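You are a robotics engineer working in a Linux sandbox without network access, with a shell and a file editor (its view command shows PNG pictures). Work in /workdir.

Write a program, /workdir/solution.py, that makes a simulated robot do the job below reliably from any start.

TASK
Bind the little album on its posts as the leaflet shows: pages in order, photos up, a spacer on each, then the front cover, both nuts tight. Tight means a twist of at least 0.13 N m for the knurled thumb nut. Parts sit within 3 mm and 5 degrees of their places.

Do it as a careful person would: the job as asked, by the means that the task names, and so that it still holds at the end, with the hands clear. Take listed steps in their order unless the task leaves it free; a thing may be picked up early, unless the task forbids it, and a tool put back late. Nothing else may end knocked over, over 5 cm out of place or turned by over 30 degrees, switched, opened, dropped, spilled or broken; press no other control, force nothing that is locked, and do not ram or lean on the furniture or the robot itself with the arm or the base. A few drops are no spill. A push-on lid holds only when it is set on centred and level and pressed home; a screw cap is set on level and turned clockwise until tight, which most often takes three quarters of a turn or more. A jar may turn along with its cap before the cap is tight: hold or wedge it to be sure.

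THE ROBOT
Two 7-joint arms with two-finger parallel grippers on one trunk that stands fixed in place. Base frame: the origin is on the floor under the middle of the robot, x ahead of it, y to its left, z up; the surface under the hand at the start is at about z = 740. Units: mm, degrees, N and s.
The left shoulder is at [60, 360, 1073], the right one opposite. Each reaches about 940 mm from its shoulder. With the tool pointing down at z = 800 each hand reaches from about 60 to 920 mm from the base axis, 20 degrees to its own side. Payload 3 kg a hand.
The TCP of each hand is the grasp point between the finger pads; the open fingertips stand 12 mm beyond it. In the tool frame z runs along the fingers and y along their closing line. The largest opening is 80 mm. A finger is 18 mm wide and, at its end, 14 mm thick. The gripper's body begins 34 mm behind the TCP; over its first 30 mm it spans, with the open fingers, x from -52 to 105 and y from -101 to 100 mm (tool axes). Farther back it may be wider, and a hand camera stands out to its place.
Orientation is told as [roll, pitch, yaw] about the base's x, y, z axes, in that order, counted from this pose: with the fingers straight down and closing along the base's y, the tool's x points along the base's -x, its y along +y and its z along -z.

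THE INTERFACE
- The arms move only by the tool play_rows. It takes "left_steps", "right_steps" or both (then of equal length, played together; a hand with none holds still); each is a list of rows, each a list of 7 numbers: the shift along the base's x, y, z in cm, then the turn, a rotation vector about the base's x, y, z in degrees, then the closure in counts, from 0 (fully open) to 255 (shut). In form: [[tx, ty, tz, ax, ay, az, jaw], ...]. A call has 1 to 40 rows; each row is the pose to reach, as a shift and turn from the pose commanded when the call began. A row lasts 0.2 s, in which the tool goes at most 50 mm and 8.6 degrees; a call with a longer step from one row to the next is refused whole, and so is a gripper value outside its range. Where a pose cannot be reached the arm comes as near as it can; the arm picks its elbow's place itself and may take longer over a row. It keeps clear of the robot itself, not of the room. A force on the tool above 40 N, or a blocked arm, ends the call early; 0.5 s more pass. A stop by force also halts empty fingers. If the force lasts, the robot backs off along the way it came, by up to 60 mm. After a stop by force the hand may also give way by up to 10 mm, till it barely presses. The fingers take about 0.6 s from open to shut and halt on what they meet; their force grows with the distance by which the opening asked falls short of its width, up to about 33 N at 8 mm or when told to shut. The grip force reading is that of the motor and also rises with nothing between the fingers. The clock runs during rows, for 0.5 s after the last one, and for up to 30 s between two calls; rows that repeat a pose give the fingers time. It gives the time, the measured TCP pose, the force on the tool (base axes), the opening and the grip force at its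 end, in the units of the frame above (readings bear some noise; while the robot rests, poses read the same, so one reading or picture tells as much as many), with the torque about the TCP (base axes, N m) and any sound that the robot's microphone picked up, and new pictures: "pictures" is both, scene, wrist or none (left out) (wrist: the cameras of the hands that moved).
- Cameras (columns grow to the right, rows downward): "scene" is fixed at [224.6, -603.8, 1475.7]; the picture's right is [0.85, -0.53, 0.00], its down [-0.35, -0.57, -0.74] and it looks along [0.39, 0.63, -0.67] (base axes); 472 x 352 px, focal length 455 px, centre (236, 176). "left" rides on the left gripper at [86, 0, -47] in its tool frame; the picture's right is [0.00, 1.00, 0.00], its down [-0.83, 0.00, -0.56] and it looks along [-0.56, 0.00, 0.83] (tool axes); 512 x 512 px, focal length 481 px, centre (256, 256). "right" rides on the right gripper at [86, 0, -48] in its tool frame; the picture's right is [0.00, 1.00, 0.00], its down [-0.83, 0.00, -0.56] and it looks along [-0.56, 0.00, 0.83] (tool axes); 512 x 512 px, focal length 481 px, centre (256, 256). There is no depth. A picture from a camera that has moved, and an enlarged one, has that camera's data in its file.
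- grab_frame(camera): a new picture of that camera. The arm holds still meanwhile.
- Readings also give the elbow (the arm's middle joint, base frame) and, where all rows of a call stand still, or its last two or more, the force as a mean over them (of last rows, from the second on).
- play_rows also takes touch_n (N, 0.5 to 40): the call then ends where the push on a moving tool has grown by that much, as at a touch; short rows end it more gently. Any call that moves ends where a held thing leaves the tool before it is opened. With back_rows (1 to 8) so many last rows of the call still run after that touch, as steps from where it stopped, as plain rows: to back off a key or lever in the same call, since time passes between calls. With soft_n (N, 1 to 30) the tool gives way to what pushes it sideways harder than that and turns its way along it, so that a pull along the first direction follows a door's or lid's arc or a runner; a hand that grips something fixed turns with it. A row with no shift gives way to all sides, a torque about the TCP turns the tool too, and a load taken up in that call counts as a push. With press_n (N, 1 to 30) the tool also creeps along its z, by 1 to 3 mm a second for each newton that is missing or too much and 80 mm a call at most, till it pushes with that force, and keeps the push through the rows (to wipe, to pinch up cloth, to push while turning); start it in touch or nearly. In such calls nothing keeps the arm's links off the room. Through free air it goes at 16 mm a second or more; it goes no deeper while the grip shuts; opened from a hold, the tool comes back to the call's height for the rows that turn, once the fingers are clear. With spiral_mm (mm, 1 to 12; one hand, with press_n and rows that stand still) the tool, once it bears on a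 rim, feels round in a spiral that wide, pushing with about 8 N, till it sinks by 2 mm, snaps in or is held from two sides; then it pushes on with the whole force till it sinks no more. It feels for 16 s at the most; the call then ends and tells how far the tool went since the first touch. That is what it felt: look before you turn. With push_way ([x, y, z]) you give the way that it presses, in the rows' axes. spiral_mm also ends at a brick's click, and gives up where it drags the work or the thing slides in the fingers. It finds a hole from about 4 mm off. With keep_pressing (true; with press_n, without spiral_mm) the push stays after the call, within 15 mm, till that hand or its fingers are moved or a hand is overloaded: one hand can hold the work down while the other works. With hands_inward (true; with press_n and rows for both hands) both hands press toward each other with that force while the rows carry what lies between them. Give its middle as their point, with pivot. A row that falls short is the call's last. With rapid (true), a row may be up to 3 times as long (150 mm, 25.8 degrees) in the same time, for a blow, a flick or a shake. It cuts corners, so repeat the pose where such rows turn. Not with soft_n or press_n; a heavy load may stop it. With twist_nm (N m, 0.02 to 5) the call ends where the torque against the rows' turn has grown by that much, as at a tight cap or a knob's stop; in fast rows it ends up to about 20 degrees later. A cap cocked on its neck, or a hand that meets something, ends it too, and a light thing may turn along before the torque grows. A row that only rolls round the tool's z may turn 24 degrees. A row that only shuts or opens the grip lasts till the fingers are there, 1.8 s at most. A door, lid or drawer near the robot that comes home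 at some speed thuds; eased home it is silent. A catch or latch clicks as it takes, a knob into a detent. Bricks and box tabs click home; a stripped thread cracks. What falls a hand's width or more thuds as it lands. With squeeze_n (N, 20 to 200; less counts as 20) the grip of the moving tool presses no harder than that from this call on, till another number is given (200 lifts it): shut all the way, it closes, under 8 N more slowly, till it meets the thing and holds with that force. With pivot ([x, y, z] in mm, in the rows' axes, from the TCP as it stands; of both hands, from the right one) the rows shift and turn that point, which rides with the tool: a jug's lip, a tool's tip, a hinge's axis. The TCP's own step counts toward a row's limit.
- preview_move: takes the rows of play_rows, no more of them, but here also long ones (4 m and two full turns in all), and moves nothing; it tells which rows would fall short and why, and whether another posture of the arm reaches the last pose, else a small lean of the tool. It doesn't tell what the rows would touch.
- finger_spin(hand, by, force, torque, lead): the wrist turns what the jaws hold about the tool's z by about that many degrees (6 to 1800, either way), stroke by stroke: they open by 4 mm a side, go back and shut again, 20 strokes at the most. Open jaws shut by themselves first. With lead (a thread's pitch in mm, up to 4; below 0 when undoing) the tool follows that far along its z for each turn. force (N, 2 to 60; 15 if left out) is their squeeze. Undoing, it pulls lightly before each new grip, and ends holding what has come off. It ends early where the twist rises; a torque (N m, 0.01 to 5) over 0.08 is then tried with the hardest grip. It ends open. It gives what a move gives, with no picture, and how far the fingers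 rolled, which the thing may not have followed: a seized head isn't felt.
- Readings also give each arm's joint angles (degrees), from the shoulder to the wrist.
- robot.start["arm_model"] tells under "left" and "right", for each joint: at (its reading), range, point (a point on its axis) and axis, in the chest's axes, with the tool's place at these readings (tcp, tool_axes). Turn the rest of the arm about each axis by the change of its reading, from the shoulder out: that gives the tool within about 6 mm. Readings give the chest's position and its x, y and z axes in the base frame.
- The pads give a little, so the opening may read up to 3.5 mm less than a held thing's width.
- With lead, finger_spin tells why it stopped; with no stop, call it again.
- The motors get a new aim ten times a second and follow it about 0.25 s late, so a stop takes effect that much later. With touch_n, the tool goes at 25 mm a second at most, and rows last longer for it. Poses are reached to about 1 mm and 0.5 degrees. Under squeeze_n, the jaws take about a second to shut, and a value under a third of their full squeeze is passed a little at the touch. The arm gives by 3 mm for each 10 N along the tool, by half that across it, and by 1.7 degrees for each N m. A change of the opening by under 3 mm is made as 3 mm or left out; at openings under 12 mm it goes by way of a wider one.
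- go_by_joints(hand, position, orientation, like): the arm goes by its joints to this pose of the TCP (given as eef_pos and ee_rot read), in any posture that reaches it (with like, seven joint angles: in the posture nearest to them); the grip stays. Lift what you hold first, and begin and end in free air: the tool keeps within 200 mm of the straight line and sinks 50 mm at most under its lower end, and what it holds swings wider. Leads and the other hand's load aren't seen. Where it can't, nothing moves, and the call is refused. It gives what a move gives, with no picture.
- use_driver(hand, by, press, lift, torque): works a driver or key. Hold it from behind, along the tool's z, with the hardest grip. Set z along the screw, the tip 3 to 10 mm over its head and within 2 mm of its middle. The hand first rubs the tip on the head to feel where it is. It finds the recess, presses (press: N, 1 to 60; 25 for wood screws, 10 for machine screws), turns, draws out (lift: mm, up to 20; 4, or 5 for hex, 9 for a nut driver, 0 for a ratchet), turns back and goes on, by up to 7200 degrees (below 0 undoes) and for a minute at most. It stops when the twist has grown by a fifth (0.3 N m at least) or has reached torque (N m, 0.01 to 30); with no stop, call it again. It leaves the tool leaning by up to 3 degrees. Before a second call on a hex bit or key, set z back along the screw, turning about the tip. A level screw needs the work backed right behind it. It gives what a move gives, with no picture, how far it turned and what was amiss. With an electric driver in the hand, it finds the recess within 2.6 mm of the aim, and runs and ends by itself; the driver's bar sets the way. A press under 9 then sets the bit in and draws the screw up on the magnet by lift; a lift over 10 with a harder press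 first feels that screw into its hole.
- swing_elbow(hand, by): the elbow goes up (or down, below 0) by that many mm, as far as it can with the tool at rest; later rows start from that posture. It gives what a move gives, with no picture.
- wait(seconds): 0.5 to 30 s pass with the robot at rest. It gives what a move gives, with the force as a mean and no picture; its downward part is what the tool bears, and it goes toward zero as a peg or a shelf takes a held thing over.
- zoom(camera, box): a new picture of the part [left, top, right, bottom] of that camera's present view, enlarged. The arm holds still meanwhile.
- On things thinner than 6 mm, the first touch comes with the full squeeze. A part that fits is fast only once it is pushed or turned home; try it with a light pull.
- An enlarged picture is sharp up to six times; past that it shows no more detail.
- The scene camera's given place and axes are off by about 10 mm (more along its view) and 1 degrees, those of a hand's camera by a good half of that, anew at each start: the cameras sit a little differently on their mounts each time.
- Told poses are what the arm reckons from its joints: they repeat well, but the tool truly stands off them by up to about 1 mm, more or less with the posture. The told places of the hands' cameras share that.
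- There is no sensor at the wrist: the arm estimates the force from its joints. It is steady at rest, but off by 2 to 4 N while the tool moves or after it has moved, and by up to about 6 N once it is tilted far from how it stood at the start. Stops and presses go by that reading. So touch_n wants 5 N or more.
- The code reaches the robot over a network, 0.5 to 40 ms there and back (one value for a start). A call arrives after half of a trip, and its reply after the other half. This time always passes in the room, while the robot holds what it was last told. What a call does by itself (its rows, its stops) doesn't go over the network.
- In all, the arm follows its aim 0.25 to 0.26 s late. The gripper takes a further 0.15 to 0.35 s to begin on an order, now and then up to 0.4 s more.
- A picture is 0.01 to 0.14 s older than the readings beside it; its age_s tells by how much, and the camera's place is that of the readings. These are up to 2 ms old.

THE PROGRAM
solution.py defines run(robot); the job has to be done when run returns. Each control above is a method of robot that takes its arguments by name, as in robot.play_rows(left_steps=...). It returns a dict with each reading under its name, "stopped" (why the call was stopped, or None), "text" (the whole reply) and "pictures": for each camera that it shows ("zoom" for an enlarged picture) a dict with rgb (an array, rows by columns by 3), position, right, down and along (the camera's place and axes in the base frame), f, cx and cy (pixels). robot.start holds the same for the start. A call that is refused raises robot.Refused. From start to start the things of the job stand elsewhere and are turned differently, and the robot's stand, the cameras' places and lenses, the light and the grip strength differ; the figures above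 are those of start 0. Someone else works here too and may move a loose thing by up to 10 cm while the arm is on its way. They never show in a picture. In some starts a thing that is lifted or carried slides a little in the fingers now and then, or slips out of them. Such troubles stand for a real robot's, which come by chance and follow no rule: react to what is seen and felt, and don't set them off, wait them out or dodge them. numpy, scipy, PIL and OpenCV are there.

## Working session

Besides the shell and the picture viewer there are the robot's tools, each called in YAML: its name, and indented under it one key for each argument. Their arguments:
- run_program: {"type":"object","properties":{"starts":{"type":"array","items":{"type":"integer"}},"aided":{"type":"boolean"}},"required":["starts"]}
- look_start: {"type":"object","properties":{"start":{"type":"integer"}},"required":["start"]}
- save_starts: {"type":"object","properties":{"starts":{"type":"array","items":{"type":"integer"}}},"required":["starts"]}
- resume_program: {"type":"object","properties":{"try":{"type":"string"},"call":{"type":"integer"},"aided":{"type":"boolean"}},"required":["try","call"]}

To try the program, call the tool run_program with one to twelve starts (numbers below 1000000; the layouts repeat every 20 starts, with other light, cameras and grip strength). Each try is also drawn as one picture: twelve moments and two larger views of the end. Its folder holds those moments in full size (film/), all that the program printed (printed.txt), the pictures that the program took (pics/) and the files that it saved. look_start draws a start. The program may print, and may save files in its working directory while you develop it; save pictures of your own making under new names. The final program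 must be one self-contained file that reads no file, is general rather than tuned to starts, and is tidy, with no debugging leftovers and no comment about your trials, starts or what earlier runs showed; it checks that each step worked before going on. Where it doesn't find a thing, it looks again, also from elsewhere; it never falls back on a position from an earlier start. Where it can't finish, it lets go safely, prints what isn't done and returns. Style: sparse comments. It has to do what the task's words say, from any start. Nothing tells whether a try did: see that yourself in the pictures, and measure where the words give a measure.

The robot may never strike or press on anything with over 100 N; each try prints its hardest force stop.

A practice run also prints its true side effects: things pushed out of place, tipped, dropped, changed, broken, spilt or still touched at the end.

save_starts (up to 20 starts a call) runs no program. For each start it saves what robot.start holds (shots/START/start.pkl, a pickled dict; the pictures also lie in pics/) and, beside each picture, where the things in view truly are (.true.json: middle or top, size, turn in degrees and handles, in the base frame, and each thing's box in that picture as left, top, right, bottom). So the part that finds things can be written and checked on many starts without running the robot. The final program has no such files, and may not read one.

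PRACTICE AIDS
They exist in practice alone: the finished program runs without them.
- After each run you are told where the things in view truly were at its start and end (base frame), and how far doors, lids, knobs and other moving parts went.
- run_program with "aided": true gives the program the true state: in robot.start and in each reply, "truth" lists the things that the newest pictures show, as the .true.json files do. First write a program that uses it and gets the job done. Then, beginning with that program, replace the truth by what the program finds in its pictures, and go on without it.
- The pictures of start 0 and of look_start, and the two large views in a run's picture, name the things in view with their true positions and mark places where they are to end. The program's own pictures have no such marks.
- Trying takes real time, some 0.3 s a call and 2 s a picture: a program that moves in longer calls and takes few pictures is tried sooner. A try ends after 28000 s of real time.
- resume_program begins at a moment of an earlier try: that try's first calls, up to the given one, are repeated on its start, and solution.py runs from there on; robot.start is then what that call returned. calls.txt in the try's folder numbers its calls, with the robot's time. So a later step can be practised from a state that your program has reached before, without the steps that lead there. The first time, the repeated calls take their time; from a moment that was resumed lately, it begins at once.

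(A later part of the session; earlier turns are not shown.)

run_program:
  starts: [21,26,25,29]
  aided: true

```text
start 21: the program ran to its end; ended at 1529 s after 1014 calls; force stops 0; side effects: none; picture: runs/021_start21/film.png
truly, at the start (base frame, mm): red album page middle [745.0, -380.0, 767.0], turned -90.0 degrees; spacer strip middle [805.0, 155.0, 766.0], turned 0.0 degrees; yellow album page middle [635.0, 40.0, 767.0], turned -90.0 degrees; spacer strip middle [805.0, 210.0, 766.0], turned 0.0 degrees; green album page middle [855.0, 40.0, 767.0], turned -90.0 degrees; spacer strip middle [805.0, -495.0, 766.0], turned 0.0 degrees; teal album page middle [635.0, -380.0, 767.0], turned -90.0 degrees; spacer strip middle [805.0, -550.0, 766.0], turned 0.0 degrees; pink album page middle [745.0, 40.0, 767.0], turned -90.0 degrees; spacer strip middle [615.0, -170.0, 766.0], turned -90.0 degrees; front cover middle [855.0, -380.0, 766.0], turned -90.0 degrees; knurled thumb nut middle [665.0, -123.0, 759.0], turned 16.0 degrees; knurled thumb nut middle [680.0, -205.0, 759.0], turned -90.0 degrees; grey project board middle [745.0, -170.0, 755.0], turned -90.0 degrees; back cover middle [785.0, -170.0, 792.0], turned -90.0 degrees
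truly, at the end (base frame, mm): red album page middle [785.0, -171.0, 773.0], turned -91.0 degrees; spacer strip middle [805.0, -171.0, 796.0], turned -90.0 degrees; yellow album page middle [785.0, -170.0, 780.0], turned -91.0 degrees; spacer strip middle [805.0, -171.0, 803.0], turned -91.0 degrees; green album page middle [785.0, -171.0, 787.0], turned -91.0 degrees; teal album page middle [785.0, -171.0, 794.0], turned -90.0 degrees; pink album page middle [785.0, -171.0, 801.0], turned -91.0 degrees; spacer strip middle [805.0, -171.0, 775.0], turned -90.0 degrees; front cover middle [785.0, -170.0, 807.0], turned -91.0 degrees; knurled thumb nut middle [805.0, -120.0, 814.0], turned -33.0 degrees; knurled thumb nut middle [805.0, -220.0, 814.0], turned -146.0 degrees
The album is bound.

start 26: the program ran to its end; ended at 1514 s after 968 calls; force stops 0; side effects: none; picture: runs/021_start26/film.png
truly, at the start (base frame, mm): red album page middle [745.0, -230.0, 767.0], turned -90.0 degrees; spacer strip middle [805.0, 305.0, 766.0], turned 0.0 degrees; yellow album page middle [635.0, 190.0, 767.0], turned -90.0 degrees; spacer strip middle [805.0, 360.0, 766.0], turned 0.0 degrees; green album page middle [855.0, 190.0, 767.0], turned -90.0 degrees; spacer strip middle [805.0, -345.0, 766.0], turned 0.0 degrees; teal album page middle [635.0, -230.0, 767.0], turned -90.0 degrees; spacer strip middle [805.0, -400.0, 766.0], turned 0.0 degrees; pink album page middle [745.0, 190.0, 767.0], turned -90.0 degrees; spacer strip middle [615.0, -20.0, 766.0], turned -90.0 degrees; front cover middle [855.0, -230.0, 766.0], turned -90.0 degrees; knurled thumb nut middle [680.0, 15.0, 759.0], turned -90.0 degrees; knurled thumb nut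 middle [680.0, -55.0, 759.0], turned -90.0 degrees; back cover middle [785.0, -20.0, 792.0], turned -90.0 degrees; grey project board middle [745.0, -20.0, 755.0], turned -90.0 degrees
truly, at the end (base frame, mm): red album page middle [785.0, -19.0, 773.0], turned -90.0 degrees; spacer strip middle [805.0, -19.0, 796.0], turned -90.0 degrees; yellow album page middle [785.0, -19.0, 780.0], turned -90.0 degrees; spacer strip middle [805.0, -19.0, 803.0], turned -91.0 degrees; green album page middle [785.0, -19.0, 787.0], turned -90.0 degrees; spacer strip middle [805.0, -20.0, 782.0], turned 90.0 degrees; teal album page middle [785.0, -19.0, 794.0], turned -90.0 degrees; spacer strip middle [805.0, -19.0, 789.0], turned 90.0 degrees; pink album page middle [785.0, -19.0, 801.0], turned -90.0 degrees; spacer strip middle [805.0, -20.0, 775.0], turned -90.0 degrees; front cover middle [784.0, -19.0, 806.0], turned -90.0 degrees; knurled thumb nut middle [805.0, 31.0, 814.0], turned 153.0 degrees; knurled thumb nut middle [805.0, -69.0, 814.0], turned -127.0 degrees
Trying again: the left arm stopped: stopped in row 18 (left hand): the held thing left the tool; the commanded pose is now the measured one.
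Trying again: the nut is not where it was.
The album is bound.

start 25: the program ran to its end; ended at 1896 s after 1452 calls; force stops 0; side effects: none; picture: runs/021_start25/film.png
truly, at the start (base frame, mm): red album page middle [695.0, -280.0, 767.0], turned -90.0 degrees; spacer strip middle [755.0, 255.0, 766.0], turned 0.0 degrees; yellow album page middle [585.0, 140.0, 767.0], turned -90.0 degrees; spacer strip middle [755.0, 310.0, 766.0], turned 0.0 degrees; green album page middle [805.0, 140.0, 767.0], turned -90.0 degrees; spacer strip middle [755.0, -395.0, 766.0], turned 0.0 degrees; teal album page middle [585.0, -280.0, 767.0], turned -90.0 degrees; spacer strip middle [755.0, -450.0, 766.0], turned 0.0 degrees; pink album page middle [695.0, 140.0, 767.0], turned -90.0 degrees; spacer strip middle [565.0, -70.0, 766.0], turned -90.0 degrees; front cover middle [805.0, -280.0, 766.0], turned -90.0 degrees; knurled thumb nut middle [630.0, -35.0, 759.0], turned -90.0 degrees; knurled thumb nut middle [627.0, -124.0, 759.0], turned 14.0 degrees; grey project board middle [695.0, -70.0, 755.0], turned -90.0 degrees; back cover middle [735.0, -70.0, 792.0], turned -90.0 degrees
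truly, at the end (base frame, mm): red album page middle [788.0, -75.0, 773.0], turned -93.0 degrees; spacer strip middle [815.0, -78.0, 785.0], turned -93.0 degrees; yellow album page middle [791.0, -76.0, 779.0], turned -93.0 degrees; spacer strip middle [818.0, -78.0, 791.0], turned -93.0 degrees; green album page middle [794.0, -77.0, 785.0], turned -93.0 degrees; spacer strip middle [810.0, -77.0, 772.0], turned 86.0 degrees; teal album page middle [796.0, -77.0, 791.0], turned -93.0 degrees; spacer strip middle [812.0, -77.0, 778.0], turned 87.0 degrees; pink album page middle [799.0, -78.0, 798.0], turned -93.0 degrees; spacer strip middle [807.0, -77.0, 766.0], turned -93.0 degrees; front cover middle [801.0, -78.0, 803.0], turned -93.0 degrees; knurled thumb nut middle [820.0, -128.0, 801.0], turned -133.0 degrees; knurled thumb nut middle [826.0, -28.0, 801.0], turned -21.0 degrees
Trying again: the nut does not get tight.
Trying again: the right arm stopped: stopped in row 7 (right hand): the held thing left the tool; the commanded pose is now the measured one.
Trying again: the nut is not where it was.
Trying again: the nut is out of reach.
Trying again: the nut is out of reach.
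Trying again: the nut is out of reach.
Trying again: the nut is out of reach.
Trying again: the nut is out of reach.
Trying again: the nut is out of reach.
Trying again: the nut is out of reach.
Not done: the nut could not be put on. Still to go on: nut.

start 29: the program ran to its end; ended at 1436 s after 1085 calls; force stops 0; side effects: none; picture: runs/021_start29/film.png
truly, at the start (base frame, mm): red album page middle [545.0, -330.0, 767.0], turned -90.0 degrees; spacer strip middle [605.0, 205.0, 766.0], turned 0.0 degrees; yellow album page middle [435.0, 90.0, 767.0], turned -90.0 degrees; spacer strip middle [605.0, 260.0, 766.0], turned 0.0 degrees; green album page middle [655.0, 90.0, 767.0], turned -90.0 degrees; spacer strip middle [605.0, -445.0, 766.0], turned 0.0 degrees; teal album page middle [435.0, -330.0, 767.0], turned -90.0 degrees; spacer strip middle [605.0, -500.0, 766.0], turned 0.0 degrees; pink album page middle [545.0, 90.0, 767.0], turned -90.0 degrees; spacer strip middle [415.0, -120.0, 766.0], turned -90.0 degrees; front cover middle [655.0, -330.0, 766.0], turned -90.0 degrees; knurled thumb nut middle [480.0, -85.0, 759.0], turned -90.0 degrees; knurled thumb nut middle [473.0, -145.0, 759.0], turned -72.0 degrees; grey project board middle [545.0, -120.0, 755.0], turned -90.0 degrees; back cover middle [585.0, -120.0, 792.0], turned -90.0 degrees
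truly, at the end (base frame, mm): red album page middle [586.0, -120.0, 773.0], turned -90.0 degrees; spacer strip middle [605.0, -120.0, 789.0], turned -90.0 degrees; yellow album page middle [586.0, -120.0, 780.0], turned -90.0 degrees; spacer strip middle [605.0, -120.0, 796.0], turned -90.0 degrees; green album page middle [586.0, -120.0, 787.0], turned -90.0 degrees; teal album page middle [585.0, -120.0, 794.0], turned -90.0 degrees; pink album page middle [585.0, -121.0, 801.0], turned -90.0 degrees; spacer strip middle [605.0, -120.0, 775.0], turned -90.0 degrees; front cover middle [585.0, -120.0, 807.0], turned -91.0 degrees; knurled thumb nut middle [605.0, -170.0, 814.0], turned -96.0 degrees; knurled thumb nut middle [605.0, -70.0, 814.0], turned -104.0 degrees; red twine middle [662.0, 362.0, 745.0]
The album is bound.
```

```bash
cd /workdir; sed -n '/^.*nut right\|nut left/,$p' runs/021_start25/log.txt | cut -c1-150 | head -90
```

```text
nut right  0.81 [ 0.  0. 14.] [ 0.  0. -1.] t 486.4
[81]  loc nut [ 627.74 -123.67  753.88] 0.0 0.0 0.96
[82]  loc nut [ 627.61 -122.88  753.93] -0.0 0.0 0.83
[83]  held [-0.3  -0.03  0.11  0.18 -0.82  0.  ] 1.0 16.1
[84]  held [-0.13 -0.06  0.08 -0.    0.22 -0.  ] 1.0 16.1
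  home 1 0.19
  nut on stopped in row 9 (right hand): the force on the tool changed 4.02 [ 2.1 -0.2  0.9]
  strokes right 60 [-0.87 -0.5   0.  ] [ 0.  0. -1.]
[85]  nut at [-50.27  19.54  47.49] 0.99
[86]  nut at [-50.1   19.29  44.78] 0.95
[87]  nut at [-50.1   19.77  43.42] 0.89
[88]  nut at [-49.88  19.38  41.84] 0.91
    stroke None 0.08 0.11 [ 1.1  0.2 -0.1] 0.1 None
    stroke 40 0.12 0.2 [ 1.   0.8 -0.2] 27.4 None
    stroke 40 0.16 0.28 [ 1.8  0.  -0.5] 27.0 None
    stroke 40 0.15 0.23 [ 0.8  1.3 -0.4] 27.2 None
    stroke 40 0.14 0.2 [1.5 0.9 0.2] 27.0 None
    stroke 40 0.17 0.29 [-0.8  0.4  1. ] 26.6 None
nut right  0.84 [ 0.  0. 14.] [ 0.  0. -1.] t 1018.4
[89]  loc nut [630.32 -33.86 753.88] 0.0 0.0 0.98
[90]  loc nut [630.12 -34.36 753.93] -0.0 0.0 0.89
[91]  held [-0.17 -0.15  0.5   0.22 -0.67 -0.  ] 1.0 17.3
[92]  held [-0.06 -0.02 -0.02 -0.22  0.47  0.  ] 1.0 17.3
  home 1 0.18
  nut on stopped in row 10 (right hand): the force on the tool change 4.38 [ 0.7 -0.3  0. ]
  strokes right 60 [-0.87 -0.5   0.  ] [ 0.  0. -1.]
[93]  nut at [49.85 19.75 47.56] 0.88
[94]  nut at [49.95 19.51 44.35] 0.83
[95]  nut at [49.84 19.38 42.43] 0.78
    stroke None 0.05 0.13 [ 1.1 -0.7 -0.5] 0.0 None
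    stroke 40 0.08 0.21 [ 1.9 -0.2 -0.7] 27.3 None
    stroke 40 0.14 0.24 [ 1.8  0.1 -1.1] 26.9 None
    stroke 40 0.12 0.21 [ 1.3 -2.   0.1] 27.1 None
    stroke 40 0.13 0.23 [ 1.5  0.  -0.6] 27.0 None
    stroke 40 0.15 0.24 [ 2.  -0.9 -0.9] 26.6 None
    stroke 40 0.12 0.22 [ 2.  -1.3 -0.2] 27.5 None
    stroke 40 0.13 0.24 [ 1.5 -1.4 -1. ] 27.0 None
    stroke 40 0.11 0.19 [1.4 0.1 0.3] 27.2 None
    stroke 40 0.11 0.22 [ 2.5 -0.9 -1.2] 26.5 None
    stroke 40 0.11 0.21 [ 1.1 -1.5 -1. ] 27.0 None
    stroke 40 0.14 0.22 [ 2.1 -1.  -0.5] 26.8 None
TROUBLE the nut does not get tight
  at [ 754.65 -118.98  822.79] 29.8 1709.0 None
[96]   truth knurled thumb nut [755.0, -120.0, 814.0] -133.0 0
   truth knurled thumb nut [755.0, -20.0, 814.0] -37.0 0
[97][98][99]  found nut [754.84 -18.31 809.31] 0.0 0.0 1.37
nut right  0.83 [ 0.  0. 14.] [ 0.  0. -1.] t 1721.9
[100]  loc nut [754.88 -19.12 809.3 ] 0.0 0.0 0.62
[101]  loc nut [754.94 -19.67 809.3 ] 0.0 0.0 0.92
[102]  held [ 0.01 -0.16 -0.11 -0.4   1.14 -0.  ] 0.91 16.1
TROUBLE the right arm stopped: stopped in row 7 (right hand): the held thing left the tool; the commanded pose is now the measured one
  at [755.06 -80.05 840.53] 0.0 1735.4 stopped in row 7 (right hand): the held thing left the tool; the commanded pose is now the measured one
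[103]   truth knurled thumb nut [826.0, -28.0, 801.0] -21.0 24
[104][105][106]  found nut [ 821.31 -126.7   796.1 ] -0.0 0.0 1.13
nut right  1.09 [ 0.  0. 14.] [ 0.  0. -1.] t 1749.8
[107]  loc nut [ 820.9  -127.16  796.1 ] -0.0 0.0 0.43
TROUBLE the nut is not where it was
  at [ 816.04 -129.11  910.54] 30.2 1754.0 None
[108]   truth knurled thumb nut [820.0, -128.0, 801.0] -133.0 24
   truth knurled thumb nut [826.0, -28.0, 801.0] -21.0 24
[109][110][111]  found nut [ 820.19 -126.76  796.25] -0.0 0.0 1.31
[112][113][114]parts [('nut', 852, -131, 754)]
TROUBLE the nut is out of reach
  at [ 605.98 -338.54 1130.48] 80.0 1784.5 None
[115][116][117][118]parts [('nut', 852, -28, 754)]
TROUBLE the nut is out of reach
  at [ 665.56 -269.33 1130.3 ] 80.0 1802.5 None
[119][120][121][122]parts [('nut', 868, -47, 754)]
TROUBLE the nut is out of reach
  at [ 545.89 -408.65 1130.25] 80.0 1820.4 None
[123][124][125][126]parts [('nut', 852, -131, 754)]
TROUBLE the nut is out of reach
  at [ 605.45 -339.   1129.76] 80.0 1837.6 None
[127][128][129][130]parts [('nut', 852, -29, 754)]
TROUBLE the nut is out of reach
  at [ 665.53 -268.77 1129.69] 80.0 1855.4 None
[131][132][133][134]parts [('nut', 868, -47, 754)]
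TROUBLE the nut is out of reach
  at [ 546.28 -408.92 1130.14] 80.0 1873.2 None
[135][136][137][138]parts [('nut', 852, -131, 754)]
TROUBLE the nut is out of reach
  at [ 605.98 -338.93 1130.59] 80.0 1890.4 None
[139]FAIL the nut could not be put on
```

View /workdir/runs/021_start25/film.png

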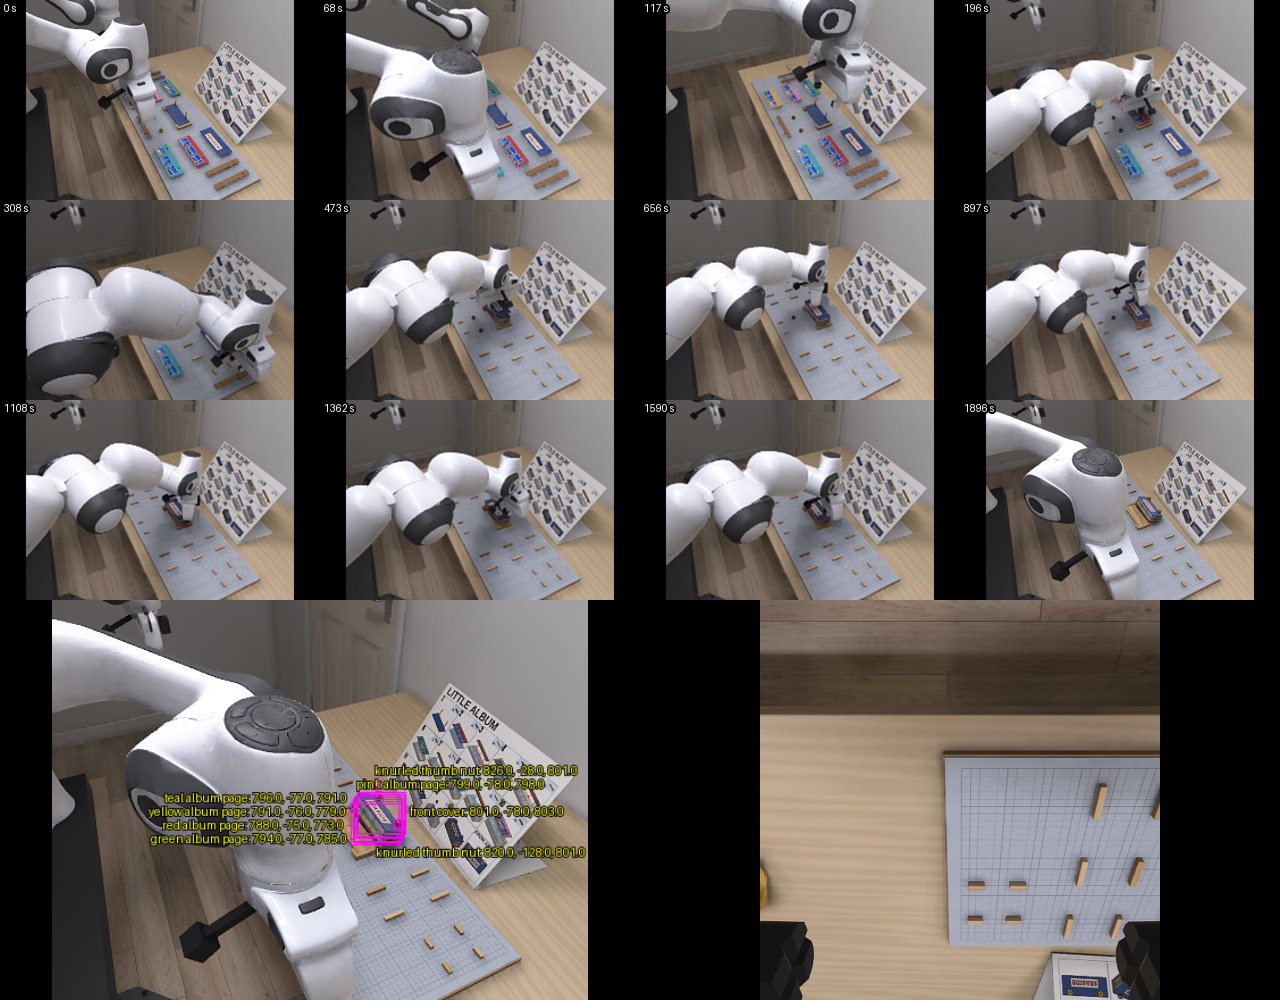

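```bash
cd /workdir; for k in 21 26 25 29; do ls -l --time-style=+%T runs/021_start$k/v001* runs/021_start$k/film.png | awk '{print $6,$7}'; ls -l --time-style=+%T runs/021_start$k/ | grep -E "_nut|nutpost" | awk '{printf "%s ",$6}'; echo; grep stroke runs/021_start$k/log.txt | awk '{printf "%s/%s/%s(%s) ",$2,$3,$4,$(NF-1)}'; echo; done
cat > solution.py <<'E'
import numpy as np, pickle
def run(robot):
    def nut():
        r=robot.grab_frame(camera='right')
        return [t['yaw'] for t in r['truth'] if ('nut' in t['name'] and t['centre'][2]>790)][0]
    def rows(a,jaw,n=1,hold=0,**k):
        return robot.play_rows(right_steps=[[0,0,0,0,0,-a*min(1,(i+1)/n),jaw] for i in range(n+hold)],**k)
    y0=robot.start.get('right_ee_rot') or robot.wait(seconds=.5)['right_ee_rot']; y0=y0[2]
    cur=y0
    def stroke(sq,tw,n):
        nonlocal cur
        r=rows(cur-y0-90,160,n=12,hold=1); a=r['right_ee_rot'][2]
        if sq: rows(0,255,hold=2,squeeze_n=sq)
        r=rows(90,255 if sq else 160,n=n,hold=1,twist_nm=tw)
        out=(tw,'STOP' if r['stopped'] else '-',round(a-r['right_ee_rot'][2]))
        cur=rows(0,160,hold=2)['right_ee_rot'][2]
        return out
    for n in (12,36):
        print('idle',n,[stroke(0,tw,n) for tw in (.03,.06,.06,.1,.1,.13,.13,.16,.16)])
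    print(nut())
    for tw in (.1,.1,.13,.13,.13,.16,.16,.16,.19,.19,.19,.22,.22): print(stroke(30,tw,36),nut(),end='; ')
    print()
    for tw in (.25,.25,.3,.3,.35): print(stroke(200,tw,36),nut(),end='; ')
E
```

```text
00:00:00 runs/021_start21/film.png
15:25:58 runs/021_start21/v001_over.pkl
15:39:33 15:39:36 15:39:41 15:39:49 15:40:08 15:44:24 15:49:06 15:50:38 15:55:33 15:55:35 15:55:38 15:55:45 15:55:57 15:56:21 16:01:39 16:06:06 16:10:50 16:12:11 
right/60/[-0.87(0.) None/-0.09/-0.07(0.0) 40/-0.01/0.08(24.9) 40/0.02/0.1(24.6) right/60/[-0.87(0.) None/-0.06/-0.04(0.1) 40/0.02/0.13(25.0) 40/0.01/0.11(25.5) right/60/[-0.87(0.) None/-0.04/-0.0(0.1) 40/0.04/0.14(25.1) 40/0.07/0.16(24.9) 
00:00:00 runs/021_start26/film.png
15:25:57 runs/021_start26/v001_over.pkl
15:40:14 15:40:16 15:40:23 15:40:34 15:40:58 15:45:57 15:50:14 15:52:28 15:56:04 15:56:07 15:56:35 15:56:37 15:56:47 15:56:57 15:57:17 16:03:19 16:08:49 16:12:19 
left/40/[-0.86(-0.08) None/0.05/0.08(0.1) 40/0.18/0.31(36.5) 40/0.18/0.27(36.4) right/45/[-0.86(-1.) None/0.14/0.17(0.1) 40/0.28/0.39(36.0) 40/0.28/0.37(36.3) left/40/[-0.86(-0.08) None/0.05/0.08(0.0) 40/0.22/0.32(35.6) 40/0.2/0.28(36.0) 
00:00:00 runs/021_start25/film.png
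15:25:57 runs/021_start25/v001_over.pkl
15:38:06 15:38:09 15:38:16 15:38:28 15:38:49 15:43:16 15:47:06 15:48:37 15:58:53 15:58:56 15:59:04 15:59:13 15:59:33 16:04:36 16:08:15 16:28:56 16:28:59 16:29:07 16:29:40 
right/60/[-0.87(0.) None/0.08/0.11(0.1) 40/0.12/0.2(27.4) 40/0.16/0.28(27.0) 40/0.15/0.23(27.2) 40/0.14/0.2(27.0) 40/0.17/0.29(26.6) right/60/[-0.87(0.) None/0.05/0.13(0.0) 40/0.08/0.21(27.3) 40/0.14/0.24(26.9) 40/0.12/0.21(27.1) 40/0.13/0.23(27.0) 40/0.15/0.24(26.6) 40/0.12/0.22(27.5) 40/0.13/0.24(27.0) 40/0.11/0.19(27.2) 40/0.11/0.22(26.5) 40/0.11/0.21(27.0) 40/0.14/0.22(26.8) 
00:00:00 runs/021_start29/film.png
15:25:57 runs/021_start29/v001_over.pkl
15:37:55 15:37:58 15:38:04 15:38:14 15:38:37 15:43:05 15:46:21 15:55:14 15:55:17 15:55:23 15:55:32 15:55:53 16:01:10 16:04:35 16:12:59 
right/60/[-0.87(0.) None/0.01/0.09(0.1) 40/0.05/0.12(24.0) 40/0.1/0.22(24.0) 40/0.08/0.19(24.1) 40/0.1/0.22(24.0) right/60/[-0.87(0.) None/0.07/0.1(0.1) 40/0.11/0.19(23.9) 40/0.12/0.2(24.1) 40/0.11/0.25(24.3) 40/0.13/0.26(24.1) right/60/[-0.87(0.) None/0.04/0.1(0.0) 40/0.11/0.24(24.2) 40/0.14/0.26(23.9) 
```

resume_program:
  try: "017_start24"
  call: 417
  aided: true

```text
start 24: the program ran to its end; ended at 1009 s after 145 calls; force stops 0; side effects: none; picture: runs/022_start24/film.png
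truly, at the start (base frame, mm): red album page middle [695.0, -380.0, 767.0], turned -90.0 degrees; spacer strip middle [755.0, 155.0, 766.0], turned 0.0 degrees; yellow album page middle [585.0, 40.0, 767.0], turned -90.0 degrees; spacer strip middle [755.0, 210.0, 766.0], turned 0.0 degrees; green album page middle [805.0, 40.0, 767.0], turned -90.0 degrees; spacer strip middle [755.0, -495.0, 766.0], turned 0.0 degrees; teal album page middle [585.0, -380.0, 767.0], turned -90.0 degrees; spacer strip middle [755.0, -550.0, 766.0], turned 0.0 degrees; pink album page middle [695.0, 40.0, 767.0], turned -90.0 degrees; spacer strip middle [565.0, -170.0, 766.0], turned -90.0 degrees; front cover middle [805.0, -380.0, 766.0], turned -90.0 degrees; knurled thumb nut middle [630.0, -135.0, 759.0], turned -90.0 degrees; knurled thumb nut middle [630.0, -205.0, 759.0], turned -90.0 degrees; red twine middle [812.0, 312.0, 745.0]; back cover middle [735.0, -170.0, 792.0], turned -90.0 degrees; grey project board middle [695.0, -170.0, 755.0], turned -90.0 degrees
truly, at the end (base frame, mm): red album page middle [735.0, -170.0, 773.0], turned -90.0 degrees; yellow album page middle [736.0, -169.0, 780.0], turned -90.0 degrees; green album page middle [735.0, -169.0, 787.0], turned -90.0 degrees; teal album page middle [735.0, -170.0, 794.0], turned -90.0 degrees; pink album page middle [735.0, -170.0, 801.0], turned -90.0 degrees; front cover middle [735.0, -170.0, 807.0], turned -90.0 degrees; knurled thumb nut middle [630.0, -135.0, 759.0], turned -90.0 degrees; knurled thumb nut middle [755.0, -119.0, 814.0], turned -142.0 degrees; back cover middle [735.0, -169.0, 792.0], turned -90.0 degrees; grey project board middle [695.0, -170.0, 755.0], turned -90.0 degrees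; album leaflet middle [1019.0, -189.0, 873.0], turned -85.0 degrees; red twine middle [812.0, 312.0, 745.0]
idle 12 [(0.03, 'STOP', 1), (0.06, 'STOP', 14), (0.06, '-', 90), (0.1, '-', 90), (0.1, 'STOP', 12), (0.13, 'STOP', 17), (0.13, 'STOP', 27), (0.16, '-', 90), (0.16, '-', 90)]
idle 36 [(0.03, 'STOP', 0), (0.06, 'STOP', 6), (0.06, 'STOP', 18), (0.1, 'STOP', 8), (0.1, 'STOP', 3), (0.13, '-', 90), (0.13, 'STOP', 4), (0.16, 'STOP', 2), (0.16, 'STOP', 4)]
-53.0
(0.1, 'STOP', 2) -56.0; (0.1, 'STOP', 16) -69.0; (0.13, 'STOP', 1) -68.0; (0.13, 'STOP', 33) -85.0; (0.13, 'STOP', 1) -88.0; (0.16, 'STOP', 4) -93.0; (0.16, 'STOP', 1) -96.0; (0.16, 'STOP', 1) -98.0; (0.19, 'STOP', 4) -100.0; (0.19, 'STOP', 4) -101.0; (0.19, 'STOP', 4) -100.0; (0.22, 'STOP', 3) -101.0; (0.22, 'STOP', 5) -102.0; 
(0.25, 'STOP', 7) -104.0; (0.25, 'STOP', 24) -120.0; (0.3, 'STOP', 40) -135.0; (0.3, 'STOP', 0) -137.0; (0.35, 'STOP', 3) -142.0;
```

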